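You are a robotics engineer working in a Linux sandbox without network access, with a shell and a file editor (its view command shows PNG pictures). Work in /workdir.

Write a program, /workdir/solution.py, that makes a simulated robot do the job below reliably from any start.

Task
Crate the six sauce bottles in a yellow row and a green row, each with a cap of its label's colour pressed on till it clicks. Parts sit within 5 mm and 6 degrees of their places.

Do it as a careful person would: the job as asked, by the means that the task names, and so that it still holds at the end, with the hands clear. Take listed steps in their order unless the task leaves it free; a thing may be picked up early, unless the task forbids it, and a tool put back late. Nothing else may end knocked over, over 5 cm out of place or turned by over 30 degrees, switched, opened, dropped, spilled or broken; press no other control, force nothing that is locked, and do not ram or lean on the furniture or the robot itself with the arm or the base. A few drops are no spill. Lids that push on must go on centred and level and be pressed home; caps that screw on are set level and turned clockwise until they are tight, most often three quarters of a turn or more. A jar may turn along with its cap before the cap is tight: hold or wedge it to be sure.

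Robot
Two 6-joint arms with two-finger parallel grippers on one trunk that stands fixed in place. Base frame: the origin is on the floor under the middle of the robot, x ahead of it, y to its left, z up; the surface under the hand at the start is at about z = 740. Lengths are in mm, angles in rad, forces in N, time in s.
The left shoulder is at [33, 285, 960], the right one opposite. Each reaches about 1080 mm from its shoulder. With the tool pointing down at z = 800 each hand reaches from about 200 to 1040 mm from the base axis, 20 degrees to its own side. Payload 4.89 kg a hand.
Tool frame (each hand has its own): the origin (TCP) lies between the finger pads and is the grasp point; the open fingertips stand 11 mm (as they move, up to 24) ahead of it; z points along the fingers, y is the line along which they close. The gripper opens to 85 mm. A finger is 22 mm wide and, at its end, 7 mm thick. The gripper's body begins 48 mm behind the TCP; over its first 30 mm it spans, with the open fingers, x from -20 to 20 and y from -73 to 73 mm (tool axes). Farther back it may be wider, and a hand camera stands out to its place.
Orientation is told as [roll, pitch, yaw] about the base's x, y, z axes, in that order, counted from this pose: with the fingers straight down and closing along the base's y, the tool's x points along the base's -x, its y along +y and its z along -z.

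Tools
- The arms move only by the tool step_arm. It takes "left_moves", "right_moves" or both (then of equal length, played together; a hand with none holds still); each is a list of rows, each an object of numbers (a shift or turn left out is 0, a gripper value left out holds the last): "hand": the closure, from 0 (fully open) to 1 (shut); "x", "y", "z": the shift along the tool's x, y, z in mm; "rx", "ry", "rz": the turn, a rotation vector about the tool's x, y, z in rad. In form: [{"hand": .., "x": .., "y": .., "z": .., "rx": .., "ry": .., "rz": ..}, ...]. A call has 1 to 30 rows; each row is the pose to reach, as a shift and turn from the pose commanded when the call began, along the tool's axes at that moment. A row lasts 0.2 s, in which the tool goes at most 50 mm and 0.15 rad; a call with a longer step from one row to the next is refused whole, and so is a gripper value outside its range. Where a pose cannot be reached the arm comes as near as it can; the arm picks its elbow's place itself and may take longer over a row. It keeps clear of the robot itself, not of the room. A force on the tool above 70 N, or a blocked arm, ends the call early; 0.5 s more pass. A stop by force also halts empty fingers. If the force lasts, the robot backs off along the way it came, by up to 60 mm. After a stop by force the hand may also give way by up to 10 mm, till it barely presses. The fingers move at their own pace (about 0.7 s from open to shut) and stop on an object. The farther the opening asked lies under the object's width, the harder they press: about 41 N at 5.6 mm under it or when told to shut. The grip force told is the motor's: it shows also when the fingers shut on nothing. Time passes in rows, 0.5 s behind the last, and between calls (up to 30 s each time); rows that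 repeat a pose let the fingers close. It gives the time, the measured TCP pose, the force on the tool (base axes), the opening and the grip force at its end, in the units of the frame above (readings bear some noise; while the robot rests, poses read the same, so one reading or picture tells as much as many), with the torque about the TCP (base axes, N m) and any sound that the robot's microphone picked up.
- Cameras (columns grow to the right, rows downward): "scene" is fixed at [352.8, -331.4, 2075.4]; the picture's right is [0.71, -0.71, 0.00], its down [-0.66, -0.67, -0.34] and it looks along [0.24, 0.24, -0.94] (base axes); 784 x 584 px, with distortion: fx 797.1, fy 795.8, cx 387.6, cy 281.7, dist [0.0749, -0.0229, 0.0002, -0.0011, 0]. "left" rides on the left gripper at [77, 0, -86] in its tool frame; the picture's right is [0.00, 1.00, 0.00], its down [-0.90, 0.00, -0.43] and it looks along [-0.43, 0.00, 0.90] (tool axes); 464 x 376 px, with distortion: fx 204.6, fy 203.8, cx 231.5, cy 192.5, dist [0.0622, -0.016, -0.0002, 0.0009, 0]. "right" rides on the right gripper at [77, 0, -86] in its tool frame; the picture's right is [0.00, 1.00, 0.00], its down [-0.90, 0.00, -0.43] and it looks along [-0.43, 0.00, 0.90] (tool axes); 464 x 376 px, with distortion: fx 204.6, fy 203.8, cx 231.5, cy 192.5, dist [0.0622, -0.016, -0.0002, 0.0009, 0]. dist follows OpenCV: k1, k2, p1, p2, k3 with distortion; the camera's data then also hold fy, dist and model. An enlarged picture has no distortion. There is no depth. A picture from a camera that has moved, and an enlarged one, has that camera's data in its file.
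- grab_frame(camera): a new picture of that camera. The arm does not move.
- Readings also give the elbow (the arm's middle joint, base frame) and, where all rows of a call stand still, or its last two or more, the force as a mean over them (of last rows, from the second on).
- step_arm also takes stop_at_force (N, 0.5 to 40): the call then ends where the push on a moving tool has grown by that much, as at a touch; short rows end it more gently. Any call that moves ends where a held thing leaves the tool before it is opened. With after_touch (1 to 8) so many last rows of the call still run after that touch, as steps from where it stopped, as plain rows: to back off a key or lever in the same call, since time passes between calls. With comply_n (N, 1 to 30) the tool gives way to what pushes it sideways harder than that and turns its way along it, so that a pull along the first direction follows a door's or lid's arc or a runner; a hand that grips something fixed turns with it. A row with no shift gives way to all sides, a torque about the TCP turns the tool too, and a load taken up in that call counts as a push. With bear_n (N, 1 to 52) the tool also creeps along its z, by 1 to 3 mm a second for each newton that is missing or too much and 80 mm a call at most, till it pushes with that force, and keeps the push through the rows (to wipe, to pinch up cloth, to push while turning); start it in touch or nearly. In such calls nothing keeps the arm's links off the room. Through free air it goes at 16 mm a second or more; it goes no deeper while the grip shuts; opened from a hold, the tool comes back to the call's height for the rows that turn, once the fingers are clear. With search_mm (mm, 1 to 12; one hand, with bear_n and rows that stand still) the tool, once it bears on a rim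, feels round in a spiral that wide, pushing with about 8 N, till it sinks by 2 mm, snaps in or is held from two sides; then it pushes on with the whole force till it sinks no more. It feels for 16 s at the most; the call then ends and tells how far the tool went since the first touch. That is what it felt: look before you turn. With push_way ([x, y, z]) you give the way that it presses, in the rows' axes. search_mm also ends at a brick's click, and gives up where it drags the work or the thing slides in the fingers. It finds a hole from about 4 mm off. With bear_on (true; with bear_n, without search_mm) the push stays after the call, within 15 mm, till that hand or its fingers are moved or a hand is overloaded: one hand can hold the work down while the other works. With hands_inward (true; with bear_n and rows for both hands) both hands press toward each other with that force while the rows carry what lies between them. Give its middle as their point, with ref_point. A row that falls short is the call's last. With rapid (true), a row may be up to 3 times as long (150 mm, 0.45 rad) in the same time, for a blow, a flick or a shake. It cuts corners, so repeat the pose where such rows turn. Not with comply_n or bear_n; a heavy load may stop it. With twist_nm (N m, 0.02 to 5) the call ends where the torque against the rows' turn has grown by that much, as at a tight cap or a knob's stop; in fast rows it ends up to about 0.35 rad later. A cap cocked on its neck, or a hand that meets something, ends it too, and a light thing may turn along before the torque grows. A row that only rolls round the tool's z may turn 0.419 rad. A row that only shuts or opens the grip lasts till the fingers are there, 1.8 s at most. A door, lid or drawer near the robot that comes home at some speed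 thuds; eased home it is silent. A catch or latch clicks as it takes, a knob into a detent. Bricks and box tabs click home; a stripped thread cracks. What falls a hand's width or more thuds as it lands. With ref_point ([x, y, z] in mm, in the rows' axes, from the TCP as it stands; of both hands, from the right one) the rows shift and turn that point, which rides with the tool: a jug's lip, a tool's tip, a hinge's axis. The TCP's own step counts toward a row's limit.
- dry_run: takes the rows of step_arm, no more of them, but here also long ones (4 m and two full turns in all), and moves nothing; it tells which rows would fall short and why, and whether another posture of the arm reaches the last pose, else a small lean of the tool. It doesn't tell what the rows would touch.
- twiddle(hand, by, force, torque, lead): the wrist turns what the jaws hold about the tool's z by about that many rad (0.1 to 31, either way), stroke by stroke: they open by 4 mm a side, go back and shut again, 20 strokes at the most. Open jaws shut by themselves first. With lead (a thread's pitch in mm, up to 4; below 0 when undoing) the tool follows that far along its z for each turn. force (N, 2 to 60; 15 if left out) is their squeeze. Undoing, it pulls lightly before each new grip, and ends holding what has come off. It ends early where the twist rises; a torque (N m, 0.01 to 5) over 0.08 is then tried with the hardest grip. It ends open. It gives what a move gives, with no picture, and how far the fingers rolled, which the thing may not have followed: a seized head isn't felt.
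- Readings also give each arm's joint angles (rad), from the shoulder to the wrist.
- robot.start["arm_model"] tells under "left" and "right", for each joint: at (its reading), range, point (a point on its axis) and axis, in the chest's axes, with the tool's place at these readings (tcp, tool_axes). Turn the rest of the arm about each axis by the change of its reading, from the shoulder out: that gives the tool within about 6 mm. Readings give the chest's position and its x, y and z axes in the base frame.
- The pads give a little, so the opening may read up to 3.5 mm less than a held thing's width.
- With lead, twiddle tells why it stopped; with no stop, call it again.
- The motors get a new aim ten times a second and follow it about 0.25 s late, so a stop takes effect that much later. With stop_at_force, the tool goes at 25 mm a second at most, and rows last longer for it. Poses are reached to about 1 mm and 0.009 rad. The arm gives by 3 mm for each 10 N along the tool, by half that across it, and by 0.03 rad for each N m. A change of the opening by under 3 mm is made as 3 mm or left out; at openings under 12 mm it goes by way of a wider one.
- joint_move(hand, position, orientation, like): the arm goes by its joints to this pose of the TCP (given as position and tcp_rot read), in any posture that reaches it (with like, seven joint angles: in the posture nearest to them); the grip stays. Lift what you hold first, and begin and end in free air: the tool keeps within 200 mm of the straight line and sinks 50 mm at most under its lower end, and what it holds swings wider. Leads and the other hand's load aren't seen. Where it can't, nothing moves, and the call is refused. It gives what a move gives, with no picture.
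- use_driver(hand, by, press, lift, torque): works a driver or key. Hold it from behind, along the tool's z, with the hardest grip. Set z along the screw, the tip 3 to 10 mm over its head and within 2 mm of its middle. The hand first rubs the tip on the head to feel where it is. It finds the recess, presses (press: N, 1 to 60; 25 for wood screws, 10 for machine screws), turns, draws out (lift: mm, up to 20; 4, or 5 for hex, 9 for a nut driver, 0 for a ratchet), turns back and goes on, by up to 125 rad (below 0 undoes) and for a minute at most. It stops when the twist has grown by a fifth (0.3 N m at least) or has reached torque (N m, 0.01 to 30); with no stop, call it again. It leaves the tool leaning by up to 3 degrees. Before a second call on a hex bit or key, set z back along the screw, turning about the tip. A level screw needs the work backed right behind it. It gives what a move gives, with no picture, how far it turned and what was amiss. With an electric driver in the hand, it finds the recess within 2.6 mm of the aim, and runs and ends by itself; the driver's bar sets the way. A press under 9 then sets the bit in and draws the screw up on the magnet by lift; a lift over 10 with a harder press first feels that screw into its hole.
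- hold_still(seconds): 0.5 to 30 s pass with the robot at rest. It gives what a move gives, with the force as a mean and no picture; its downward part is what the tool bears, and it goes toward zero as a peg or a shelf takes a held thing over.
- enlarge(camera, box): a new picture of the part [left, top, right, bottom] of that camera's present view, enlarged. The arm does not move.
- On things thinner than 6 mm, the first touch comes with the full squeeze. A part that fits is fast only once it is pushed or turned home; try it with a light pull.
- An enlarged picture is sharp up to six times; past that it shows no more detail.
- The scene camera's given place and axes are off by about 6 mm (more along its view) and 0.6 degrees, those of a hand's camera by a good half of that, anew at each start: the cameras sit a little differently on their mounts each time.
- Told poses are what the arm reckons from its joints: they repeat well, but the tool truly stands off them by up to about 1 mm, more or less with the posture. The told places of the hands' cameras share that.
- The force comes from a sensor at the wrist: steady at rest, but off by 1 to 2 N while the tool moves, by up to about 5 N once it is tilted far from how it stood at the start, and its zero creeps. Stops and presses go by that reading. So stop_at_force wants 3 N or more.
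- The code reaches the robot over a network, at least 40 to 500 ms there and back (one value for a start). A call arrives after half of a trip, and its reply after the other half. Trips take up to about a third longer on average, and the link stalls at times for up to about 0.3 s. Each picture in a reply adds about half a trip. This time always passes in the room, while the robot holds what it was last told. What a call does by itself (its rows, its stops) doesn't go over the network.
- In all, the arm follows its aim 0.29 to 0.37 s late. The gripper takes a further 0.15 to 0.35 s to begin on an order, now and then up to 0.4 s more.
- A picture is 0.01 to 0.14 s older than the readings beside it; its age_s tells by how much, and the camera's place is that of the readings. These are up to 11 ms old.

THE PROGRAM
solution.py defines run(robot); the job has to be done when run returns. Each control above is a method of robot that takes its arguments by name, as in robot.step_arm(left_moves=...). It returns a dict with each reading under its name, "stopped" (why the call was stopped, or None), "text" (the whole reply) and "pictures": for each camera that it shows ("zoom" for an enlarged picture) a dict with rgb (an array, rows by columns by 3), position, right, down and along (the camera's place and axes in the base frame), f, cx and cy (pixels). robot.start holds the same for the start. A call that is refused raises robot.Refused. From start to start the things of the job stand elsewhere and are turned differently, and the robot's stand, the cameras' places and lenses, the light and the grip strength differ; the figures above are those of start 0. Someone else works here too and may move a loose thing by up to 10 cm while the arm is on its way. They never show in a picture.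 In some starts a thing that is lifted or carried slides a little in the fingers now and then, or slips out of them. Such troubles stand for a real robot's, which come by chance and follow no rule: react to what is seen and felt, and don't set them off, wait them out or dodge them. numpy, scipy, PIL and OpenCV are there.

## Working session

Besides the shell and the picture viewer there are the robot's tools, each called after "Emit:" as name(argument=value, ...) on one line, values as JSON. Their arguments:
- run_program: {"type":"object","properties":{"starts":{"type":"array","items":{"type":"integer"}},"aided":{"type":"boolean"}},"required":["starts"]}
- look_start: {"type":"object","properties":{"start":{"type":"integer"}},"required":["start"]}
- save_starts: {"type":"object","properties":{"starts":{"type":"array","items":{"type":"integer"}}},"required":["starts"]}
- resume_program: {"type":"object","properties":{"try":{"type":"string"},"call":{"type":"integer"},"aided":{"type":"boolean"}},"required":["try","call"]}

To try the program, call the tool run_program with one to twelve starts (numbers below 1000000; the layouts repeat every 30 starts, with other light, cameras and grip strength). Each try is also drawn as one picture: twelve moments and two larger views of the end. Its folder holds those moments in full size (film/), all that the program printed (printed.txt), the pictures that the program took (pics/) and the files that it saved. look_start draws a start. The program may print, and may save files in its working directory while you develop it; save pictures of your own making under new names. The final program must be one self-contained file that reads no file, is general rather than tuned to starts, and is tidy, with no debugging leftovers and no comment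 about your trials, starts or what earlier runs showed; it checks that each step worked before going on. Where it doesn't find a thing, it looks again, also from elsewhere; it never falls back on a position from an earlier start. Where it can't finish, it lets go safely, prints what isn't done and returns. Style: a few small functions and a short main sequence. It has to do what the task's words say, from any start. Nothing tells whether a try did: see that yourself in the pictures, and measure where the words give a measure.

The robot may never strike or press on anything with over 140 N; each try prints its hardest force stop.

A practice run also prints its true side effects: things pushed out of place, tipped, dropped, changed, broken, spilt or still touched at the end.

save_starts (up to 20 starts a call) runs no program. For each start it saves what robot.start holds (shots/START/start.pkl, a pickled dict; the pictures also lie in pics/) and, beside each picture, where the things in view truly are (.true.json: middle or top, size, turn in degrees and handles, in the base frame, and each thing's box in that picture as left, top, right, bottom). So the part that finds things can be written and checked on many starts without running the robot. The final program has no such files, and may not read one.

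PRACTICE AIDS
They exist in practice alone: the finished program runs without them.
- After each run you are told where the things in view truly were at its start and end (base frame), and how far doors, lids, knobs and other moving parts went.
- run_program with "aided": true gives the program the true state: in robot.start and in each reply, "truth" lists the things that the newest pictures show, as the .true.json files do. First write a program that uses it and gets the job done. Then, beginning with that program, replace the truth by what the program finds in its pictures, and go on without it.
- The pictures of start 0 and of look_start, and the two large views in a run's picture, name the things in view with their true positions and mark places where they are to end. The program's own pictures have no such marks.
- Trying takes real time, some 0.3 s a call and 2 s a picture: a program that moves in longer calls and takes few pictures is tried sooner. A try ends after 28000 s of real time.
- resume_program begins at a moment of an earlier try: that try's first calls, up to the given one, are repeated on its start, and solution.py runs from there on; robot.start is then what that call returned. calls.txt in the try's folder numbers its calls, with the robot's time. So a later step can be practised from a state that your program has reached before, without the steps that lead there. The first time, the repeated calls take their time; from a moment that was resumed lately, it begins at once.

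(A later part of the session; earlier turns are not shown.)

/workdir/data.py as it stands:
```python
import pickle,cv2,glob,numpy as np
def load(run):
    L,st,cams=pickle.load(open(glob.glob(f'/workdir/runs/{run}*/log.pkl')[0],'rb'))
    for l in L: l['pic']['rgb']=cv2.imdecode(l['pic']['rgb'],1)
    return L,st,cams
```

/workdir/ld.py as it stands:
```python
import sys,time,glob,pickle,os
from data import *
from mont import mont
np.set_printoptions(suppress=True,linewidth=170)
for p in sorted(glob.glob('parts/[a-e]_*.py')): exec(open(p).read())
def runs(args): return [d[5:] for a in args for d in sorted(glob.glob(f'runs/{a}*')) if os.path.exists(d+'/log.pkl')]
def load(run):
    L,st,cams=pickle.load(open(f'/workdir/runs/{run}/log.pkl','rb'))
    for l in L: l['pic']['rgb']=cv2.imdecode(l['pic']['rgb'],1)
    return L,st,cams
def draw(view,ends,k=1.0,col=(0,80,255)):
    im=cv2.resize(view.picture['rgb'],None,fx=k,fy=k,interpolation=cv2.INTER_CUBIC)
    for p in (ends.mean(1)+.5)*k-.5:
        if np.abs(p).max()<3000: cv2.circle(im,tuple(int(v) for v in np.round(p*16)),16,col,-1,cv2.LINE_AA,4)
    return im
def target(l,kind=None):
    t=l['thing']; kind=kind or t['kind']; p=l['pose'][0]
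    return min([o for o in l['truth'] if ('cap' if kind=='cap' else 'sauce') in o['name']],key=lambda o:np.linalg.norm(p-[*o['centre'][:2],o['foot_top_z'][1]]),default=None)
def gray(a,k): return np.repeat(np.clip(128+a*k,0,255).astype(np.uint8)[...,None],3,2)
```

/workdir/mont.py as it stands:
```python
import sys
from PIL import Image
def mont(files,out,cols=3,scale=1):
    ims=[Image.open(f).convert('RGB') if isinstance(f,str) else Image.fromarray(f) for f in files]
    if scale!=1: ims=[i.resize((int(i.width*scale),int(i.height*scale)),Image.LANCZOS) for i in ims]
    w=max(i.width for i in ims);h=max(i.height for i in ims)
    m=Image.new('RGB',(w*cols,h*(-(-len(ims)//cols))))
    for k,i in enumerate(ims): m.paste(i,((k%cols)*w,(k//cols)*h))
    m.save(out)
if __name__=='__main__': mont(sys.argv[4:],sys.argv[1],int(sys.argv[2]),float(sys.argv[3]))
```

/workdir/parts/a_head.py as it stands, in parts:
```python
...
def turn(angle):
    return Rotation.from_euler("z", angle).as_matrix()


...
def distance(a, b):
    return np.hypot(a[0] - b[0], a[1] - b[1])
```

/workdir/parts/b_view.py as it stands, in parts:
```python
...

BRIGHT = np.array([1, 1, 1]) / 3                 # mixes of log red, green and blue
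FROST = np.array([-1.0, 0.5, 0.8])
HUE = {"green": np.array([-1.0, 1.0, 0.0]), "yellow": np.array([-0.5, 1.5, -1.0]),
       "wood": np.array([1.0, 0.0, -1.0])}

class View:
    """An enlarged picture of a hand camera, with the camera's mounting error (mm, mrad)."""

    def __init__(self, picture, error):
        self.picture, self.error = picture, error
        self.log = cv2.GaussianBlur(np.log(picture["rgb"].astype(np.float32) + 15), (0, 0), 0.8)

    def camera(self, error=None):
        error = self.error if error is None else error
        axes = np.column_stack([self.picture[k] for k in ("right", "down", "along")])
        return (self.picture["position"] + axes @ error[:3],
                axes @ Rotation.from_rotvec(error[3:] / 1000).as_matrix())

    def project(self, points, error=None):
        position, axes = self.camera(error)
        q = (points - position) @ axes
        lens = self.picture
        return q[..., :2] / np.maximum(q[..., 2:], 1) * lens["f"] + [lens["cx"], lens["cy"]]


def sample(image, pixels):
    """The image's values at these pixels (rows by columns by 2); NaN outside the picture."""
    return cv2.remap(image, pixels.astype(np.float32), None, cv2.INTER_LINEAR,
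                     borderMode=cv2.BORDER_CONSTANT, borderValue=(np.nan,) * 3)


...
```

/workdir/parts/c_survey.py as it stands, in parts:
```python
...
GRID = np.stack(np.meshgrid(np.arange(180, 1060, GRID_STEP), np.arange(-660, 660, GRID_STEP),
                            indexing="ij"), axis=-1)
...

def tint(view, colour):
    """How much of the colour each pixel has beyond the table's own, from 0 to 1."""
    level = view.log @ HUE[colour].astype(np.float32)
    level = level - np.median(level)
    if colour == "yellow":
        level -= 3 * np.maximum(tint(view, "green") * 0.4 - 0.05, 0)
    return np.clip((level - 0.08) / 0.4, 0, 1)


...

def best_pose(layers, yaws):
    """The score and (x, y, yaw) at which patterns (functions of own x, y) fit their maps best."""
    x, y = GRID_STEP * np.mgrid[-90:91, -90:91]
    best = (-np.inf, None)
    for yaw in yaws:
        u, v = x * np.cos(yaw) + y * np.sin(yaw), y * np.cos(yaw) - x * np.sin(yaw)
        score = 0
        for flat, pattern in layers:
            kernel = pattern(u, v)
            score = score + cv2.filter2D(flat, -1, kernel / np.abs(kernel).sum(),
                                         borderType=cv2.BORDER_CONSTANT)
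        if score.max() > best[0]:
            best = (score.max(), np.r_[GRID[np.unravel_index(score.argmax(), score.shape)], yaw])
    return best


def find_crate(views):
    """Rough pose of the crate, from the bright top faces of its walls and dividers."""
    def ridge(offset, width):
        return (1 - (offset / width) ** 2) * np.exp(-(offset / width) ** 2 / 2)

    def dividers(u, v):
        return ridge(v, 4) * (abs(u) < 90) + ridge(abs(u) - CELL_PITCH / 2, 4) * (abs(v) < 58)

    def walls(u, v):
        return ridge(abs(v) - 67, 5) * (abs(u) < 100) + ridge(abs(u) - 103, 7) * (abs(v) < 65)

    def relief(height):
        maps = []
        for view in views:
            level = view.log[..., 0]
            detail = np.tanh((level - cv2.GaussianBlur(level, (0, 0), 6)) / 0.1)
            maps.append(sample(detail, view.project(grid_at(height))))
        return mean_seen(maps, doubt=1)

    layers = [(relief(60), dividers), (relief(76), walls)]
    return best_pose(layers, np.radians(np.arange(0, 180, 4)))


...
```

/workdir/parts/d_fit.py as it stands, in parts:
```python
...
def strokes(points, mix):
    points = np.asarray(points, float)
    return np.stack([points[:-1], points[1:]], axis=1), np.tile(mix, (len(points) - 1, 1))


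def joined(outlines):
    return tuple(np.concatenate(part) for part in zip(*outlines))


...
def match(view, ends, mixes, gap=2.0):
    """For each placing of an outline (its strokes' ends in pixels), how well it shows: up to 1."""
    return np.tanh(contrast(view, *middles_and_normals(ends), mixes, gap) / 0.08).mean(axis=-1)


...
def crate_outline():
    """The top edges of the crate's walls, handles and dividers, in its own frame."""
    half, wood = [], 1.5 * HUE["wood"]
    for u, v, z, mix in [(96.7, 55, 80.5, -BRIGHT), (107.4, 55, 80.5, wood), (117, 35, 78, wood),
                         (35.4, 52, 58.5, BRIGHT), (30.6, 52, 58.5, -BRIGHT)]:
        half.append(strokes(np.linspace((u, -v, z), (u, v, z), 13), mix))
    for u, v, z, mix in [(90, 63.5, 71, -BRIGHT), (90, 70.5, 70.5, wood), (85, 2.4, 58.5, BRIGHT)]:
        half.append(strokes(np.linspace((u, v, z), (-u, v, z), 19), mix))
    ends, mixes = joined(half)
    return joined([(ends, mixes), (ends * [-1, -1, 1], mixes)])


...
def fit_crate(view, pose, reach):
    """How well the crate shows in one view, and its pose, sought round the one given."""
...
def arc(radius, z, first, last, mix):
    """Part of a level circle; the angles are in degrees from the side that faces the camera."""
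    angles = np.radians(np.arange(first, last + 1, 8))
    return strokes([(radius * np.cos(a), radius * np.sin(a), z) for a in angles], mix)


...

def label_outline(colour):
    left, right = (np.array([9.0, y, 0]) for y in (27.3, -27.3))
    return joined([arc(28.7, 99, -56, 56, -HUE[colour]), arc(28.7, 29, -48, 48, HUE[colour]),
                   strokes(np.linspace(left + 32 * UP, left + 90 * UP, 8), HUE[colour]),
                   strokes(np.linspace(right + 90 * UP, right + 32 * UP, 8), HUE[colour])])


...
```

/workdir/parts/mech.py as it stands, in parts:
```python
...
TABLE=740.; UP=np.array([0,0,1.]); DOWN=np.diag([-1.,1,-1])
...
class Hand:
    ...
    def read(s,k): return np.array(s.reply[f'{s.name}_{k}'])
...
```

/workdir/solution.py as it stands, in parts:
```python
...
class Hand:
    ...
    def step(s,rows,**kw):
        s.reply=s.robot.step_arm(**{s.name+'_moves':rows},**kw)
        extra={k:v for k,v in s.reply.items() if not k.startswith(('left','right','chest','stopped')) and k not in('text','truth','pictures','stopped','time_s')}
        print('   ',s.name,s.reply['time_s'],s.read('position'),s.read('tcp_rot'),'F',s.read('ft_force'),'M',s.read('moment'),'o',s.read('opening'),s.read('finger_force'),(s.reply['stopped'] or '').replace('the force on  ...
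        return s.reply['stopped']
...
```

```bash
cd /workdir && python - <<'E'
s=open('parts/b_view.py').read()
a=s.index('BRIGHT ='); b=s.index('class View')
s=s[:a]+'''# Mixes of log red, green and blue. Their steps across an edge change little with the light.
BRIGHT = np.array([1, 1, 1]) / 3
PAINT = np.array([-0.6, 1.2, -0.6])     # green and yellow against table, crate and sauce
GREEN = np.array([-1.0, 0.6, 0.4])      # green against yellow
FROST = np.array([-1.0, 0.5, 0.8])      # a bottle's mouth against what lies round it
WOOD = np.array([1.5, 0.0, -1.5])       # the crate against the table, the table against paper


'''+s[b:]
open('parts/b_view.py','w').write(s)
s=open('parts/d_fit.py').read()
s=s.replace('    half, wood = [], 1.5 * HUE["wood"]\n','    half = []\n').replace(' wood)',' WOOD)')
a=s.index('def label_outline'); b=s.index('MOUTH = ')
s=s[:a]+'''LABEL = joined([arc(28.7, 99, -56, 56, -PAINT), arc(28.7, 29, -48, 48, PAINT),
                strokes(np.linspace((8, 27.6, 32), (8, 27.6, 90), 9), PAINT),
                strokes(np.linspace((8, -27.6, 90), (8, -27.6, 32), 9), PAINT)])
CAP = joined([arc(17.8, 15, 96, 264, PAINT), arc(17.5, 0, -80, 80, PAINT)])
'''+s[b:]
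open('parts/c_fit.py','w').write(s)
s=open('parts/c_survey.py').read()
a=s.index('def tint'); b=s.index('def best_pose')
s=s[:a]+'''def evidence(views, outline, places, gap, mix=None):
    """For each place on the table, how well the views agree that this outline stands there."""
    ends, mixes = outline
    if mix is not None:
        mixes = np.sign(mixes @ PAINT)[:, None] * mix
    total, weight = np.zeros(len(places)), np.full(len(places), 0.5)
    for view in views:
        away = view.camera()[0][:2] - places
        seen = view.shows(np.c_[places, np.full(len(places), TABLE + ends[..., 2].mean())], margin=12)
        if outline is not CAP:
            seen &= np.linalg.norm(away, axis=1) > 70     # a label hides from straight above
        if seen.any():
            turned = (ends[..., 0] + 1j * ends[..., 1]) * np.exp(1j * np.arctan2(*away[seen].T[::-1]))[:, None, None]
            points = np.stack(np.broadcast_arrays(turned.real, turned.imag, TABLE + ends[..., 2]), axis=-1)
            points[..., :2] += places[seen, None, None]
            total[seen] += match(view, view.project(points), mixes, gap)
            weight[seen] += 1
    return total / weight


def find_things(views):
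    places = GRID[::2, ::2].reshape(-1, 2)
    around = np.mgrid[-6:7:2, -6:7:2].reshape(2, -1).T
    found = []
    for kind, outline in (("bottle", LABEL), ("cap", CAP)):
        rough = evidence(views, outline if 0 else (outline[0][::3], outline[1][::3]), places, 4)
        for _ in range(14):
            peak = places[rough.argmax()]
            rough[np.linalg.norm(places - peak, axis=1) < 35] = -1
            fine = evidence(views, outline, peak + around, 2)
            xy = peak + around[fine.argmax()]
            found.append((fine.max(), kind, xy, evidence(views, outline, xy[None], 2.5, GREEN)[0]))
    return found


'''+s[b:]
s=s.replace('HUE["wood"]','WOOD/1.5').replace('@ WOOD/1.5.astype(np.float32)','@ (WOOD/1.5).astype(np.float32)').replace('if outline is not CAP:','if ends[..., 2].max() > CAP_HEIGHT:')
open('parts/d_survey.py','w').write(s)
s=open('parts/b_view.py').read()
s=s.replace('''

def sample''','''
    def shows(self, points, margin):
        pixels = self.project(points)
        return ((pixels > margin) & (pixels < np.array(self.log.shape[1::-1]) - margin)).all(axis=-1)


def sample''')
open('parts/b_view.py','w').write(s)
E
rm parts/c_survey.py parts/d_fit.py
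cat > ev_survey.py <<'E'
exec(open('ld.py').read())
cal=pickle.load(open('cal.pkl','rb'))
for run in runs(sys.argv[1:]):
    L,st,c=load(run); S=[l for l in L if l['tag']=='survey'][:16]; V=[View(l['pic'],cal[run,l['hand']][3:]) for l in S]
    T={(t['name'],tuple(t['centre'])):t for l in S for t in l['truth']}.values(); t0=time.time(); out=run+' '
    F=find_things(V)
    for kind,nm in(('cap','cap'),('bottle','sauce')):
        tr=[t for t in T if nm in t['name']]; sc=[]
        for s,k,xy,g in F:
            if k==kind: o=min(tr,key=lambda t:distance(t['centre'],xy)); sc.append((distance(o['centre'],xy),s,g*(1 if 'green' in o['name'] else -1)))
        good=np.array([s for s in sc if s[0]<12]); bad=[s[1] for s in sc if s[0]>=12]
        out+='| %s n%d e%.1f %.2f/%.2f col %.2f '%(kind,len(good),good[:,0].max(),good[:,1].min(),max(bad,default=0),good[:,2].min())
    print(out,'%.1fs'%(time.time()-t0))
E
python ev_survey.py 007 008
```

```text
007_start0 | cap n6 e5.1 0.68/0.47 col 0.16 | bottle n6 e2.2 0.76/0.25 col 0.57  0.9s
008_start1 | cap n6 e2.2 0.86/0.50 col 0.78 | bottle n6 e3.2 0.62/0.30 col 0.59  0.8s
008_start2 | cap n6 e3.2 0.77/0.54 col 0.30 | bottle n6 e1.4 0.71/0.38 col 0.59  0.8s
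008_start3 | cap n6 e3.2 0.84/0.53 col 0.78 | bottle n6 e3.2 0.70/0.36 col 0.72  0.9s
008_start33 | cap n6 e2.8 0.46/0.48 col 0.29 | bottle n6 e2.0 0.68/0.28 col 0.52  0.9s
008_start4 | cap n6 e4.1 0.85/0.44 col 0.48 | bottle n6 e2.2 0.71/0.25 col 0.64  0.9s
008_start5 | cap n6 e2.2 0.83/0.47 col 0.60 | bottle n6 e2.0 0.74/0.30 col 0.71  0.9s
```

```bash
cd /workdir && python - <<'E'
s=open('parts/d_survey.py').read()
a=s.index('def find_crate')
s=s[:a]+'''def relief(views, mix, height):
    """A map of the fine detail that all views show at this height over the table."""
    maps = []
    for view in views:
        level = view.log @ np.float32(mix)
        detail = np.tanh((level - cv2.GaussianBlur(level, (0, 0), 6)) / 0.1)
        maps.append(sample(detail, view.project(np.dstack([GRID, np.full(GRID.shape[:2], TABLE + height)]))))
    return np.nansum(maps, axis=0) / (np.isfinite(maps).sum(axis=0) + 1)


def find_crate(views):
    """How well the crate shows, and its rough pose, from the bright tops of walls and dividers."""
    def ridge(offset, width):
        return (1 - (offset / width) ** 2) * np.exp(-(offset / width) ** 2 / 2)

    def dividers(u, v):
        return ridge(v, 4) * (abs(u) < 90) + ridge(abs(u) - CELL_PITCH / 2, 4) * (abs(v) < 58)

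    def walls(u, v):
        return ridge(abs(v) - 67, 5) * (abs(u) < 100) + ridge(abs(u) - 103, 7) * (abs(v) < 65)

    layers = [(relief(views, BRIGHT, 59), dividers), (relief(views, BRIGHT, 75), walls)]
    return best_pose(layers, np.radians(np.arange(0, 180, 4)))


def find_leaflet(views):
    """How well the standing leaflet's front edge shows, and the pose of its middle."""
    def edge(u, v):
        return -u * np.exp(-(u / 5) ** 2 / 2) * (abs(v) < 210)

    return best_pose([(relief(views, WOOD, 0), edge)], np.radians(np.arange(-30, 31, 1.5)))
'''
open('parts/d_survey.py','w').write(s)
E
cat > ev_survey.py <<'E'
exec(open('ld.py').read())
cal=pickle.load(open('cal.pkl','rb')); ims=[]
for run in runs(sys.argv[1:]):
    L,st,c=load(run); S=[l for l in L if l['tag']=='survey'][:16]; V=[View(l['pic'],cal[run,l['hand']][3:]) for l in S]
    T={(t['name'],tuple(t['centre'])):t for l in S for t in l['truth']}.values(); t0=time.time(); out=run+' '
    F=find_things(V)
    s,p=find_crate([View(l['pic'],np.zeros(6)) for l in S]); cr=[t for t in T if 'crate' in t['name']][0]; out+='| cr %.2f %s %d'%(s,(p[:2]-cr['centre'][:2]).round(),(np.degrees(p[2])-cr['yaw']+90)%180-90)
    s,p=find_leaflet(V); lf=[t for l in L for t in l['truth'] if 'leaf' in t['name']][0]; a=np.radians(lf['yaw']+90)
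    out+='| lf %.2f %s %d'%(s,(p[:2]-lf['centre'][:2]+96.5*np.array([np.cos(a),np.sin(a)])).round(),np.degrees(p[2]-a))
    F=[f for f in F if (turn(-p[2])[:2,:2]@(f[2]-p[:2]))[0]<-10 or abs((turn(-p[2])[:2,:2]@(f[2]-p[:2]))[1])>230]
    B=sorted([f for f in F if f[1]=='bottle'],key=lambda f:-f[0])[:6]; F=[f for f in F if f[1]=='bottle' or min(distance(f[2],b[2]) for b in B)>45]
    for kind,nm in(('cap','cap'),('bottle','sauce')):
        tr=[t for t in T if nm in t['name']]; sc=[]
        for s,k,xy,g in F:
            if k==kind: o=min(tr,key=lambda t:distance(t['centre'],xy)); sc.append((distance(o['centre'],xy),s,g*(1 if 'green' in o['name'] else -1),*xy))
        good=np.array([s for s in sc if s[0]<12]); bad=[s[1] for s in sc if s[0]>=12]
        out+='| %s n%d e%.1f %.2f/%.2f col %.2f '%(kind,len(good),good[:,0].max(),good[:,1].min(),max(bad,default=0),good[:,2].min())
        if good[:,1].min()<.6 or good[:,2].min()<.2:
            xy=good[np.argmin(good[:,1]*good[:,2]),3:]
            for v in V:
                if v.shows(np.r_[xy,750],5): ims.append(cv2.getRectSubPix(v.picture['rgb'],(100,100),tuple(v.project(np.r_[xy,750]))))
    print(out,'%.1fs'%(time.time()-t0))
if ims: mont(ims[:40],'v/a.png',10,1.5)
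E
python ev_survey.py 007 008
```

```text
007_start0 | cr 0.53 [-2. -3.] 2| lf 0.47 [ 2. -5.] 0| cap n6 e5.1 0.68/0.22 col 0.16 | bottle n6 e2.2 0.76/0.25 col 0.57  1.9s
008_start1 | cr 0.85 [0. 4.] -2| lf 0.44 [ 1. -5.] 0| cap n6 e2.2 0.86/0.00 col 0.78 | bottle n6 e3.2 0.62/0.30 col 0.59  1.7s
008_start2 | cr 0.75 [-1.  3.] -1| lf 0.42 [ 3. -1.] 0| cap n6 e3.2 0.77/0.35 col 0.30 | bottle n6 e1.4 0.71/0.29 col 0.59  1.7s
008_start3 | cr 0.60 [-1. -2.] 0| lf 0.39 [ 0. -2.] 0| cap n6 e3.2 0.84/0.37 col 0.78 | bottle n6 e3.2 0.70/0.27 col 0.72  1.7s
008_start33 | cr 0.86 [-1. -2.] 0| lf 0.55 [ 226. -425.] 0| cap n6 e2.8 0.46/0.39 col 0.29 | bottle n6 e2.0 0.68/0.28 col 0.52  1.7s
008_start4 | cr 0.67 [-5.  1.] 0| lf 0.52 [2. 5.] 0| cap n6 e4.1 0.85/0.34 col 0.48 | bottle n6 e2.2 0.71/0.23 col 0.64  1.8s
008_start5 | cr 0.75 [ 3. -1.] 1| lf 0.48 [ 1. -8.] -1| cap n6 e2.2 0.83/0.00 col 0.60 | bottle n6 e2.0 0.74/0.28 col 0.71  1.8s
```

View /workdir/v/a.png

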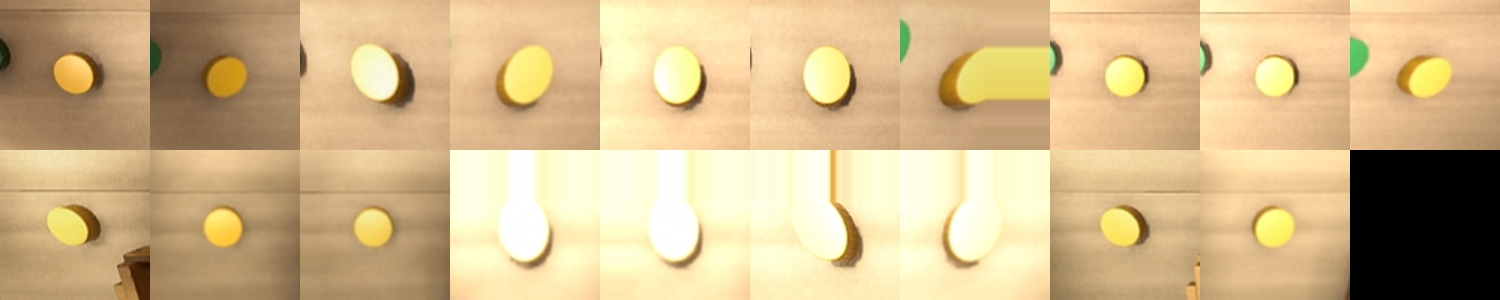

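```bash
cd /workdir && cat > ev_track.py <<'E'
exec(open('ld.py').read())
cal=pickle.load(open('cal.pkl','rb')); R={}
rng=np.random.default_rng(0)
for run in runs(sys.argv[1:]):
    L,st,c=load(run); n=0
    for l in L:
        if l['tag']=='placed': n+=1
        if l['tag'] not in('carry','hovercrate'): continue
        x=cal[run,l['hand']]; v=View(l['pic'],x[3:]); s,p=fit_crate(v,x[:3],6); f=fit_crate(v,x[:3]+np.r_[turn(rng.uniform(0,7))[:2,0]*rng.uniform(20,90),0],6)[0]
        s2,p2=find_crate([v]); 
        R.setdefault((l['tag'],n),[]).append((s,distance(p,x),abs(p[2]-x[2])*74,f,distance(p2,x)))
for k,r in sorted(R.items()): r=np.array(r); print(k,'score',r[:,0].round(2),'false max %.2f'%r[:,3].max(),'d',r[:,1].round(1),'yaw',r[:,2].max().round(1),r[:,4].round())
E
python ev_track.py 008; grep -n "time_s\|enlarge" runs/008_start1/calls.txt | head -5; sed -n 1,12p runs/008_start1/calls.txt | cut -c1-200; tail -2 runs/008_start1/calls.txt | cut -c1-200
```

```text
('carry', 0) score [0.8  0.88 0.79 0.73 0.88 0.61] false max 0.45 d [0.4 0.5 0.7 0.3 0.5 0. ] yaw 0.1 [2. 0. 1. 1. 1. 1.]
('carry', 1) score [0.76 0.64 0.68 0.54 0.65 0.8 ] false max 0.41 d [0.9 1.  0.6 0.3 0.6 0.3] yaw 0.2 [1. 1. 1. 1. 1. 1.]
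('carry', 2) score [0.62 0.58 0.64 0.6  0.6  0.63] false max 0.44 d [0.7 0.5 0.5 0.4 0.2 0.5] yaw 0.1 [68.  3.  3.  1.  2.  1.]
('carry', 3) score [0.59 0.66 0.52 0.48 0.68 0.61] false max 0.26 d [0.4 0.3 0.6 0.4 0.8 0.5] yaw 0.2 [ 2. 48. 67. 48.  2.  1.]
('carry', 4) score [0.32 0.42 0.52 0.49 0.59 0.61] false max 0.32 d [7.2 0.1 0.5 0.3 0.5 0.4] yaw 0.5 [66. 48.  2. 47. 45. 48.]
('carry', 5) score [0.43 0.44 0.55 0.43 0.46 0.38] false max 0.21 d [0.5 1.  0.9 0.2 0.3 0.6] yaw 0.4 [66. 65. 67. 67.  1. 67.]
('hovercrate', 0) score [0.81 0.81 0.79 0.76 0.85 0.57] false max 0.38 d [0.1 0.4 0.2 0.3 0.5 0.5] yaw 0.1 [2. 0. 1. 1. 1. 1.]
('hovercrate', 1) score [0.73 0.75 0.68 0.59 0.71 0.78] false max 0.30 d [0.3 0.3 0.4 0.3 0.1 0.4] yaw 0.2 [1. 1. 1. 1. 1. 1.]
('hovercrate', 2) score [0.6  0.53 0.65 0.6  0.58 0.65] false max 0.31 d [0.3 0.1 0.8 0.5 0.4 0.3] yaw 0.1 [2. 3. 3. 1. 2. 1.]
('hovercrate', 3) score [0.41 0.52 0.57 0.44 0.63 0.55] false max 0.24 d [0.3 0.2 0.4 0.4 0.2 1. ] yaw 0.3 [ 2. 48.  1.  1.  3.  1.]
('hovercrate', 4) score [0.39 0.45 0.48 0.45 0.49 0.5 ] false max 0.29 d [0.8 0.5 0.4 0.3 0.5 0.2] yaw 0.1 [98. 64.  2. 47. 66. 48.]
('hovercrate', 5) score [0.29 0.29 0.31 0.31 0.39 0.39] false max 0.18 d [0.7 0.7 0.4 0.2 0.6 0.6] yaw 0.3 [ 66.  66.  67.  67.  68. 134.]
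2:2 4.8 s enlarge
3:3 5.4 s enlarge
4:4 6.1 s enlarge
5:5 6.8 s enlarge
7:7 10.2 s enlarge
1 4.3 s step_arm
2 4.8 s enlarge
3 5.4 s enlarge
4 6.1 s enlarge
5 6.8 s enlarge
6 9.8 s step_arm
7 10.2 s enlarge
8 10.9 s enlarge
9 11.6 s enlarge
10 12.2 s enlarge
11 15.4 s step_arm
12 15.8 s enlarge
279 510.3 s enlarge
280 511.9 s step_arm
```

```bash
cd /workdir && cat > parts/a_head.py <<'E'
"""Crates six sauce bottles in a green and a yellow row and presses a matching cap on each.

The work follows the leaflet on the table: green bottles in the back row, their caps, then the
yellow bottles in the front row and their caps. Everything is found with the hand cameras.
Lengths are in mm, angles in rad, forces in N; places are in the robot's base frame.
"""
from collections import Counter
from dataclasses import dataclass, field

import cv2
import numpy as np
from scipy.optimize import least_squares
from scipy.spatial.transform import Rotation

TABLE = 740.0
UP = np.array([0.0, 0.0, 1.0])
CRATE_SIZE = np.array([116.5, 69.5, 82.0])       # half length, half width, height
CRATE_FLOOR, CELL_PITCH = TABLE + 8, 66.0
LEAFLET_HALF_WIDTH, LEAFLET_HEIGHT = 210.0, 265.0


class Setback(Exception):
    """A step did not go as it should."""


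def turn(angle):
    return Rotation.from_euler("z", angle).as_matrix()


def placed(points, pose):
    """Points of a thing that stands on the table at pose (x, y, yaw), in the base frame."""
    return np.asarray(points, float) @ turn(pose[2]).T + [pose[0], pose[1], TABLE]


def relative(points, pose):
    """Points of the base frame, in the frame of a thing that stands at this pose."""
    return (np.asarray(points, float) - [pose[0], pose[1], TABLE]) @ turn(pose[2])


def distance(a, b):
    return np.hypot(a[0] - b[0], a[1] - b[1])
E
cat > parts/b_view.py <<'E'


# ---------------------------------------------------------------- pictures

# Mixes of log red, green and blue. Their steps across an edge change little with the light.
BRIGHT = np.array([1, 1, 1]) / 3
PAINT = np.array([-0.6, 1.2, -0.6])     # green and yellow against table, crate and sauce
GREEN = np.array([-1.0, 0.6, 0.4])      # green against yellow
FROST = np.array([-1.0, 0.5, 0.8])      # a bottle's mouth against what lies round it
WOOD = np.array([1.5, 0.0, -1.5])       # the crate against the table, the table against paper


class View:
    """An enlarged picture of a hand camera, with that camera's mounting error (mm, mrad)."""

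    def __init__(self, picture, error):
        self.picture, self.error = picture, error
        self.log = cv2.GaussianBlur(np.log(picture["rgb"].astype(np.float32) + 15), (0, 0), 0.8)

    def camera(self, error=None):
        error = self.error if error is None else error
        axes = np.column_stack([self.picture[k] for k in ("right", "down", "along")])
        return (self.picture["position"] + axes @ error[:3],
                axes @ Rotation.from_rotvec(error[3:] / 1000).as_matrix())

    def project(self, points, error=None):
        return project(points, *self.camera(error), self.picture)

    def shows(self, points):
        """Whether these points lie well inside the picture and out of glare."""
        pixels = self.project(points)
        inside = ((pixels > 12) & (pixels < np.array(self.log.shape[1::-1]) - 12)).all(axis=-1)
        column, row = (pixels * inside[..., None]).astype(int).T
        return inside & (self.picture["rgb"][row, column].min(axis=-1) < 200)


def project(points, position, axes, lens):
    seen = (points - position) @ axes
    return seen[..., :2] / np.maximum(seen[..., 2:], 1) * lens["f"] + [lens["cx"], lens["cy"]]


def sample(image, pixels):
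    """The image's values at these pixels (rows by columns by 2); NaN outside the picture."""
    return cv2.remap(image, pixels.astype(np.float32), None, cv2.INTER_LINEAR,
                     borderMode=cv2.BORDER_CONSTANT, borderValue=(np.nan,) * 3)
E
cat > parts/c_fit.py <<'E'


# ---------------------------------------------------------------- the things and their outlines
# An outline is a pair: short strokes (two points each) and, for each stroke, the colour mix
# that a picture has more of on its left than on its right.

def strokes(points, mix):
    points = np.asarray(points, float)
    return np.stack([points[:-1], points[1:]], axis=1), np.tile(mix, (len(points) - 1, 1))


def arc(radius, z, first, last, mix):
    """Part of a level circle; the angles are in degrees from the side that faces the camera."""
    angles = np.radians(np.arange(first, last + 1, 8))
    return strokes([(radius * np.cos(a), radius * np.sin(a), z) for a in angles], mix)


def joined(*outlines):
    return tuple(np.concatenate(part) for part in zip(*outlines))


def crate_outline():
    """The top edges of the crate's end walls, handles, dividers and sides, in its own frame."""
    across = [(96.7, 55, 80.5, -BRIGHT), (107.4, 55, 80.5, WOOD), (117, 35, 78, WOOD),
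              (35.4, 52, 58.5, BRIGHT), (30.6, 52, 58.5, -BRIGHT)]
    along = [(90, 63.5, 71, -BRIGHT), (90, 70.5, 70.5, WOOD), (85, 2.4, 58.5, BRIGHT)]
    ends, mixes = joined(*[strokes(np.linspace((u, -v, z), (u, v, z), 13), mix) for u, v, z, mix in across],
                         *[strokes(np.linspace((u, v, z), (-u, v, z), 19), mix) for u, v, z, mix in along])
    return joined((ends, mixes), (ends * [-1, -1, 1], mixes))


CRATE_ENDS, CRATE_MIXES = crate_outline()
LABEL_TOP = arc(28.7, 99, -56, 56, -PAINT)
LABEL = joined(LABEL_TOP, arc(28.7, 29, -48, 48, PAINT),
               strokes(np.linspace((8, 27.6, 32), (8, 27.6, 90), 9), PAINT),
               strokes(np.linspace((8, -27.6, 90), (8, -27.6, 32), 9), PAINT))
MOUTH = joined(arc(8.8, 180, 0, 360, -FROST), arc(12.7, 179, 112, 248, FROST), arc(13.7, 174, -64, 64, FROST))
CAP_RIM = joined(arc(17.8, 15, 96, 264, PAINT), arc(17.5, 0, -80, 80, PAINT))


@dataclass(eq=False)
class Kind:
    name: str
    outline: tuple
    radius: float
    height: float
    grip_width: float
    grip_height: float      # where the fingers hold it, over its foot
    grip_ahead: float       # how far that point lies ahead of the TCP
    seat: float             # its foot's height once it is set in place
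    carry: float            # the TCP's height while it is carried


BOTTLE = Kind("bottle", LABEL, 28.5, 180, 27, 174, 8, CRATE_FLOOR, 1125)
CAP = Kind("cap", CAP_RIM, 18, 16.4, 35.5, 11, 15, CRATE_FLOOR + 168.5, 1015)


@dataclass(eq=False)
class Thing:
    kind: Kind
    colour: str
    xy: np.ndarray


# ---------------------------------------------------------------- fitting outlines to pictures

def facing(view, ends, feet):
    """The strokes of a round thing with its foot at each of these places, turned to the camera."""
    away = view.camera()[0] - feet
    heading = np.exp(1j * np.arctan2(away[..., 1], away[..., 0]))[..., None, None]
    turned = (ends[..., 0] + 1j * ends[..., 1]) * heading
    return np.stack(np.broadcast_arrays(turned.real, turned.imag, ends[..., 2]), axis=-1) + feet[..., None, None, :]


def middles_and_normals(ends):
    along = ends[..., 1, :] - ends[..., 0, :]
    return ends.mean(axis=-2), along[..., ::-1] * [1, -1] / np.linalg.norm(along, axis=-1)[..., None]


def contrast(view, pixels, normals, mixes, gap):
    step = sample(view.log, pixels + gap * normals) - sample(view.log, pixels - gap * normals)
    return np.nan_to_num((step * mixes).sum(axis=-1))


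def match(view, ends, mixes, gap=2.0):
    """How well an outline shows (1 at best), for each placing of its strokes' ends in pixels."""
    ends = ends.reshape(-1, *ends.shape[-3:])
    return np.tanh(contrast(view, *middles_and_normals(ends), mixes, gap) / 0.08).mean(axis=-1)


def search(view, ends, mixes, reach, step):
    """How well an outline shows at best when shifted over the table, and that shift."""
    ticks = np.arange(-reach, reach + step, step)
    shifts = np.array([(x, y, 0) for x in ticks for y in ticks])
    pixel = np.linalg.norm(ends.mean(axis=(0, 1)) - view.camera()[0]) / view.picture["f"]
    scores = match(view, view.project(ends + shifts[:, None, None]), mixes, max(0.7 * step / pixel, 1.5))
    return scores.max(), shifts[scores.argmax()]


def nearest_edges(view, ends, mixes, reach):
    """For each stroke: the strongest edge pixel across it, its normal and its weight."""
    middles, normals = middles_and_normals(ends)
    offsets = np.arange(-reach, reach + 0.1, 0.25)[:, None]
    strength = contrast(view, middles + offsets[..., None] * normals, normals, mixes, 0.8)
    strength *= np.exp(-(offsets / reach) ** 2 / 2)
    best = strength.argmax(axis=0)
    weights = np.clip(strength.max(axis=0) / 0.06, 0, 1) * (best > 0) * (best < len(offsets) - 1)
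    return middles + offsets[best] * normals, normals, weights


def refine(model, values, spreads):
    """Adjusts values, which may be off by spreads, till the model's outlines lie on the edges.

    The model gives (view, stroke ends in pixels, mixes) for each view. Returns (match, values).
    """
    start = values = np.array(values, float)
    for reach in (6, 4, 3, 2.5):
        edges = [nearest_edges(*seen, reach) for seen in model(values)]

        def misfit(trial):
            gaps = [((ends.mean(axis=1) - pixels) * normals).sum(axis=1) * weights
                    for (_, ends, _), (pixels, normals, weights) in zip(model(trial), edges)]
            return np.concatenate([*gaps, (trial - start) / spreads])

        values = least_squares(misfit, values, loss="soft_l1", f_scale=reach / 6, x_scale=spreads).x
    return np.mean([match(*seen) for seen in model(values)]), values


def locate(view, outline, foot, reach):
    """How well a round, upright thing shows near where its foot should be, and where that is."""
    ends, mixes = outline
    foot = foot + search(view, facing(view, ends, foot), mixes, reach, 1.0)[1]
    ends = facing(view, ends, foot)
    score, shift = refine(lambda d: [(view, view.project(ends + [*d, 0]), mixes)], [0, 0], [3, 3])
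    return score, foot + [*shift, 0]


def locate_held_bottle(view, foot):
    """The same for a bottle in the fingers, which may have slid down or tilted in them."""
    ends, mixes = joined(MOUTH, LABEL)
    lever = 1 - ends[..., 2:] / BOTTLE.grip_height
    ends = facing(view, ends, foot)

    def model(d):
        return [(view, view.project(ends + d[:3] + lever * [*d[3:], 0]), mixes)]

    trials = [np.array([0, 0, z, x, y]) for z in range(-12, 3, 2) for x in range(-8, 9, 2) for y in range(-8, 9, 2)]
    rough = trials[match(view, np.array([model(d)[0][1] for d in trials]), mixes, 3).argmax()]
    score, d = refine(model, rough, [1, 1, 4, 3, 3])
    return score, foot + d[:3] + [*d[3:], 0]


def fit_crate(views, pose):
    """How well the crate shows, and its pose, very near the one given."""
    return refine(lambda p: [(view, view.project(placed(CRATE_ENDS, p)), CRATE_MIXES) for view in views],
                  pose, [5, 5, 0.05])


def calibrate(views, pose):
    """Fits the crate's pose and the mounting error of a camera that saw it from several sides."""
    def model(values):
        return [(view, view.project(placed(CRATE_ENDS, values[:3]), values[3:]), CRATE_MIXES) for view in views]

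    def apparent(view):
        turned = [pose + [0, 0, yaw] for yaw in np.radians([-3, -1.5, 0, 1.5, 3])]
        found = [search(view, placed(CRATE_ENDS, p), CRATE_MIXES, 16, 2) for p in turned]
        best = np.argmax([score for score, _ in found])
        return view.project(placed(CRATE_ENDS, turned[best] + found[best][1]))

    def misfit(values):
        return np.r_[np.ravel([ends for _, ends, _ in model(values)] - seen) / 10, values[3:] / 4]

    seen = np.array([apparent(view) for view in views])
    rough = least_squares(misfit, np.r_[pose, np.zeros(6)], loss="soft_l1").x
    return refine(model, rough, [5, 5, 0.05, 5, 5, 5, 5, 5, 5])
E
cat > parts/d_survey.py <<'E'


# ---------------------------------------------------------------- finding things on the table

GRID_STEP = 3.0
GRID = np.stack(np.meshgrid(np.arange(180, 1020, GRID_STEP), np.arange(-660, 660, GRID_STEP), TABLE,
                            indexing="ij"), axis=-1)[:, :, 0]


def relief(views, mix, height):
    """A map of the fine detail that all views show at this height over the table."""
    maps = []
    for view in views:
        level = view.log @ np.float32(mix)
        detail = np.tanh((level - cv2.GaussianBlur(level, (0, 0), 6)) / 0.1)
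        maps.append(sample(detail, view.project(GRID + height * UP)))
    return np.nansum(maps, axis=0) / (np.isfinite(maps).sum(axis=0) + 1)


def best_pose(layers, yaws):
    """The score and (x, y, yaw) at which patterns (functions of own x, y) fit their maps best."""
    x, y = GRID_STEP * np.mgrid[-100:101, -100:101]
    trials = []
    for yaw in yaws:
        u, v = x * np.cos(yaw) + y * np.sin(yaw), y * np.cos(yaw) - x * np.sin(yaw)
        score = 0
        for flat, pattern in layers:
            kernel = pattern(u, v)
            score += cv2.filter2D(flat, -1, kernel / np.abs(kernel).sum(), borderType=cv2.BORDER_CONSTANT)
        trials.append((score.max(), *GRID.reshape(-1, 3)[score.argmax(), :2], yaw))
    return max(trials)[0], np.array(max(trials)[1:])


def find_crate(views):
    """How well the crate shows, and its rough pose, from the bright tops of walls and dividers."""
    def ridge(offset, width):
        return (1 - (offset / width) ** 2) * np.exp(-(offset / width) ** 2 / 2)

    def dividers(u, v):
        return ridge(v, 4) * (abs(u) < 90) + ridge(abs(u) - CELL_PITCH / 2, 4) * (abs(v) < 58)

    def walls(u, v):
        return ridge(abs(v) - 67, 5) * (abs(u) < 100) + ridge(abs(u) - 103, 7) * (abs(v) < 65)

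    layers = [(relief(views, BRIGHT, 59), dividers), (relief(views, BRIGHT, 75), walls)]
    return best_pose(layers, np.radians(np.arange(-90, 90, 3)))


def find_leaflet(views):
    """How well the standing leaflet's front edge shows, and the pose of its middle."""
    def edge(u, v):
        beyond = abs(v) - LEAFLET_HALF_WIDTH
        return -u * np.exp(-(u / 5) ** 2 / 2) * np.select([beyond < 0, beyond < 80], [1, -1.5])

    return best_pose([(relief(views, WOOD, 0), edge)], np.radians(np.arange(-30, 31, 1.5)))


def evidence(views, kind, feet, gap=2.0, mix=PAINT, thinning=1):
    """For each place, how well the views agree that the painted part of such a thing is there."""
    ends, mixes = (part[::thinning] for part in kind.outline)
    mixes = np.sign(mixes @ PAINT)[:, None] * mix
    total, weight = np.zeros(len(feet)), np.full(len(feet), 0.5)
    for view in views:
        seen = view.shows(feet + ends[..., 2].mean() * UP)
        if kind is BOTTLE:      # from straight above, the shoulder hides the label
            seen &= np.linalg.norm((view.camera()[0] - feet)[:, :2], axis=1) > 70
        if seen.any():
            total[seen] += match(view, view.project(facing(view, ends, feet[seen])), mixes, gap)
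            weight[seen] += 1
    return total / weight


def find_loose(views, kind, count, feet):
    """Up to so many things of a kind, sought at these places, the clearest first."""
    around = np.mgrid[-6:7:2, -6:7:2, 0:1].reshape(3, -1).T
    rough = evidence(views, kind, feet, gap=4, thinning=3)
    found = []
    for _ in range(count + 6):
        near = feet[rough.argmax()] + around
        rough[np.linalg.norm(feet - near.mean(axis=0), axis=1) < 1.9 * kind.radius] = -1
        fine = evidence(views, kind, near)
        if fine.max() > 0.4:
            found.append((fine.max(), *near[fine.argmax()]))
    feet = np.array(sorted(found, reverse=True)[:count]).reshape(-1, 4)[:, 1:]
    return [Thing(kind, "green" if green > 0 else "yellow", foot[:2])
            for foot, green in zip(feet, evidence(views, kind, feet, mix=GREEN))]
E
cat > parts/e_hand.py <<'E'


# ---------------------------------------------------------------- the arms

POINTING_DOWN = np.diag([-1.0, 1.0, -1.0])
TRAVEL_HEIGHT = 1010.0      # an empty hand clears the bottles here
READY_OPENING = 50.0
STRETCH = 795.0             # how far from the shoulder the wrist is sent at most


def orientation(yaw, lean=0.0):
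    """The tool's axes: pointing down, turned by yaw, with the fingers leaning forward."""
    return Rotation.from_euler("ZY", [yaw, -lean]).as_matrix() @ POINTING_DOWN


def row(shift, rotation=(0, 0, 0)):
    return dict(zip(("x", "y", "z", "rx", "ry", "rz"), map(float, (*shift, *rotation))))


def eased(count):
    return (1 - np.cos(np.linspace(0, np.pi, count + 1)))[:, None] / 2


class Hand:
    def __init__(self, robot, name):
        self.robot, self.name, self.reply = robot, name, robot.start
        self.side = 1 if name == "left" else -1
        self.shoulder = np.array([60, 420 * self.side, 960.0])
        self.lens = robot.start["pictures"][name]
        self.error = np.zeros(6)
        position, axes = self.pose()
        camera, camera_axes = View(self.lens, self.error).camera()
        self.mount = axes.T @ (camera - position), axes.T @ camera_axes

    def read(self, what):
        return np.array(self.reply[f"{self.name}_{what}"])

    def pose(self):
        return self.read("position"), Rotation.from_euler("xyz", self.read("tcp_rot")).as_matrix() @ POINTING_DOWN

    def point(self, offset):
        """Where a point that rides with the tool is now."""
        position, axes = self.pose()
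        return position + axes @ offset

    def bearing(self, xy):
        return np.arctan2(xy[1] - self.shoulder[1], xy[0] - self.shoulder[0])

    def wrist(self, position, axes):
        """Where the wrist is for this pose of the tool, and how far the arm stretches for it."""
        reach = position - 242 * axes[:, 2] - self.shoulder
        heading = np.arctan2(reach[1], reach[0]) + self.side * np.arcsin(138 / max(np.hypot(*reach[:2]), 139))
        outward = turn(heading)[:, 0]
        link = np.cross(axes[:, 2], np.cross(UP, outward))
        reach -= 100 * link / np.linalg.norm(link)
        return reach + self.shoulder, np.hypot(reach @ outward, reach[2])

    def step(self, rows, **options):
        self.reply = self.robot.step_arm(**{f"{self.name}_moves": rows}, **options)
        return self.reply["stopped"]

    def path(self, goal, yaw, lean):
        """Rows to a pose, on a curve that keeps near the robot and so away from the leaflet."""
        position, axes = self.pose()
        yaw_now = np.arctan2(-axes[0, 1], axes[1, 1])
        lean_now = np.arcsin(axes[:, 2] @ turn(yaw_now)[:, 0])
        near, far = sorted([position, np.array(goal, float)], key=lambda p: p[0])
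        via = np.array([near[0], far[1], (near[2] + far[2]) / 2])
        for count in range(1, 200):
            t = eased(count)
            points = (1 - t) ** 2 * position + 2 * t * (1 - t) * via + t ** 2 * goal
            angles = (1 - t) * [yaw_now, lean_now] + t * [yaw, lean]
            if all(np.linalg.norm(np.diff(values, axis=0), axis=1).max() < most
                   for values, most in ((points, 47), (angles, 0.135))):
                break
        return [row((point - position) @ axes, Rotation.from_matrix(axes.T @ orientation(*angle)).as_rotvec())
                for point, angle in zip(points[1:], angles[1:])]

    def go(self, goal, yaw=0.0, lean=0.0):
        for _ in range(4):
            rows = self.path(goal, yaw, lean)
            if self.step(rows if len(rows) <= 30 else rows[:20]) or len(rows) <= 30:
                break
        if np.linalg.norm(self.pose()[0] - goal) > 8:
            raise Setback(f"the {self.name} hand did not get where it was sent")

    def shift(self, by, pace=45, **options):
        """Moves in a straight line, by at most pace in a row; tells why it stopped, if it did."""
        by = np.asarray(by, float) @ self.pose()[1]
        return self.step([row(t * by) for t in eased(int(1.57 * np.linalg.norm(by) / pace) + 1)[1:]], **options)

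    def rise_to(self, height):
        if self.pose()[0][2] < height - 2:
            self.shift((height - self.pose()[0][2]) * UP)

    def grip(self, opening):
        self.step([{"hand": 1 - opening / 85}])

    def park(self):
        place = np.array([400, 400 * self.side, 1150.0])
        if np.linalg.norm(self.pose()[0] - place) > 10:
            self.rise_to(TRAVEL_HEIGHT)
            self.go(place)

    def view(self, box):
        reply = self.robot.enlarge(camera=self.name, box=[int(edge) for edge in box])
        return View(reply["pictures"]["zoom"], self.error)

    def view_of(self, foot, radius, low, high):
        """An enlarged picture of the space round this foot point, between two heights over it."""
        corners = foot + np.array([(x, y, z) for x in (-radius, radius) for y in (-radius, radius)
                                   for z in (low, high)]) @ self.level_axes().T
        pixels = project(corners, self.point(self.mount[0]), self.pose()[1] @ self.mount[1], self.lens)
        size = np.array(self.lens["rgb"].shape[1::-1])
        return self.view([*np.clip(pixels.min(axis=0), 0, size - 40), *np.clip(pixels.max(axis=0), 40, size - 1)])

    def level_axes(self):
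        axes = self.pose()[1]
        return turn(np.arctan2(-axes[0, 1], axes[1, 1]))


# ---------------------------------------------------------------- planning a grip

# Balls (x, y, z, radius in the tool's frame) that cover the open fingers, gripper and camera.
HAND_BALLS = np.array([(0, side * y, z, radius) for side in (1, -1)
                       for y, z, radius in [(30, 8, 12), (37, -14, 15), (44, -36, 19), (48, -60, 22)]]
                      + [(0, 0, -75, 36), (0, 0, -110, 40), (0, 0, -150, 42), (0, 0, -195, 45), (0, 0, -242, 55),
                         (83, 0, -99, 26), (55, 0, -115, 15), (-42, 0, -125, 20)], float)
CYLINDERS = {BOTTLE: [(28.5, 125), (23, 145), (18, 192)], CAP: [(18, 16)]}      # radius, height


@dataclass
class Cell:
    colour: str
    offset: tuple
    holds: list = field(default_factory=list)


@dataclass
class Scene:
    crate: np.ndarray = None
    leaflet: np.ndarray = None
    cells: list = field(default_factory=list)
    loose: list = field(default_factory=list)

    def place(self, cell, kind):
        """Where the foot of such a thing belongs in this cell."""
        return np.r_[placed([*cell.offset, 0], self.crate)[:2], kind.seat]

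    def missing(self):
        return Counter((kind, cell.colour) for cell in self.cells for kind in (BOTTLE, CAP) if kind not in cell.holds)

    def gaps(self, points, things):
        """How far each point is from the crate, the leaflet and these things."""
        gaps = [np.linalg.norm(np.maximum(abs(relative(points, self.crate)) - CRATE_SIZE, 0), axis=1)]
        if self.leaflet is not None:
            u, v, z = relative(points, self.leaflet).T
            gaps.append(np.max([0.451 * z - 0.892 * u, abs(v) - LEAFLET_HALF_WIDTH, z - LEAFLET_HEIGHT], axis=0))
        for thing in things:
            apart = np.linalg.norm(points[:, :2] - thing.xy, axis=1)
            gaps += [np.hypot(np.maximum(apart - radius, 0), np.maximum(points[:, 2] - TABLE - height, 0))
                     for radius, height in CYLINDERS[thing.kind]]
        return np.min(gaps, axis=0)


@dataclass
class Plan:
    merit: float
    hand: Hand
    thing: Thing
    lean: float
    pick_yaw: float
    place_yaw: float


def grip_position(kind, foot, axes):
    return foot + kind.grip_height * UP - kind.grip_ahead * axes[:, 2]


def best_yaw(hand, kind, foot, lean, scene, others):
    """The merit and yaw of the grip at this place that leaves the hand most room."""
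    choices = [(-np.inf, 0.0)]
    for twist in np.radians(np.arange(-135, 136, 15)):
        yaw = hand.bearing(foot) + twist
        axes = orientation(yaw, lean)
        position = grip_position(kind, foot, axes)
        if abs(yaw) < 2.9 and hand.wrist(np.r_[position[:2], kind.carry], axes)[1] < STRETCH:
            balls = np.vstack([position + HAND_BALLS[:, :3] @ axes.T, hand.wrist(position, axes)[0]])
            room = (scene.gaps(balls, others) - np.r_[HAND_BALLS[:, 3], 60]).min()
            if room > 0:
                choices.append((min(room, 20) - 3 * abs(twist), yaw))
    return max(choices)


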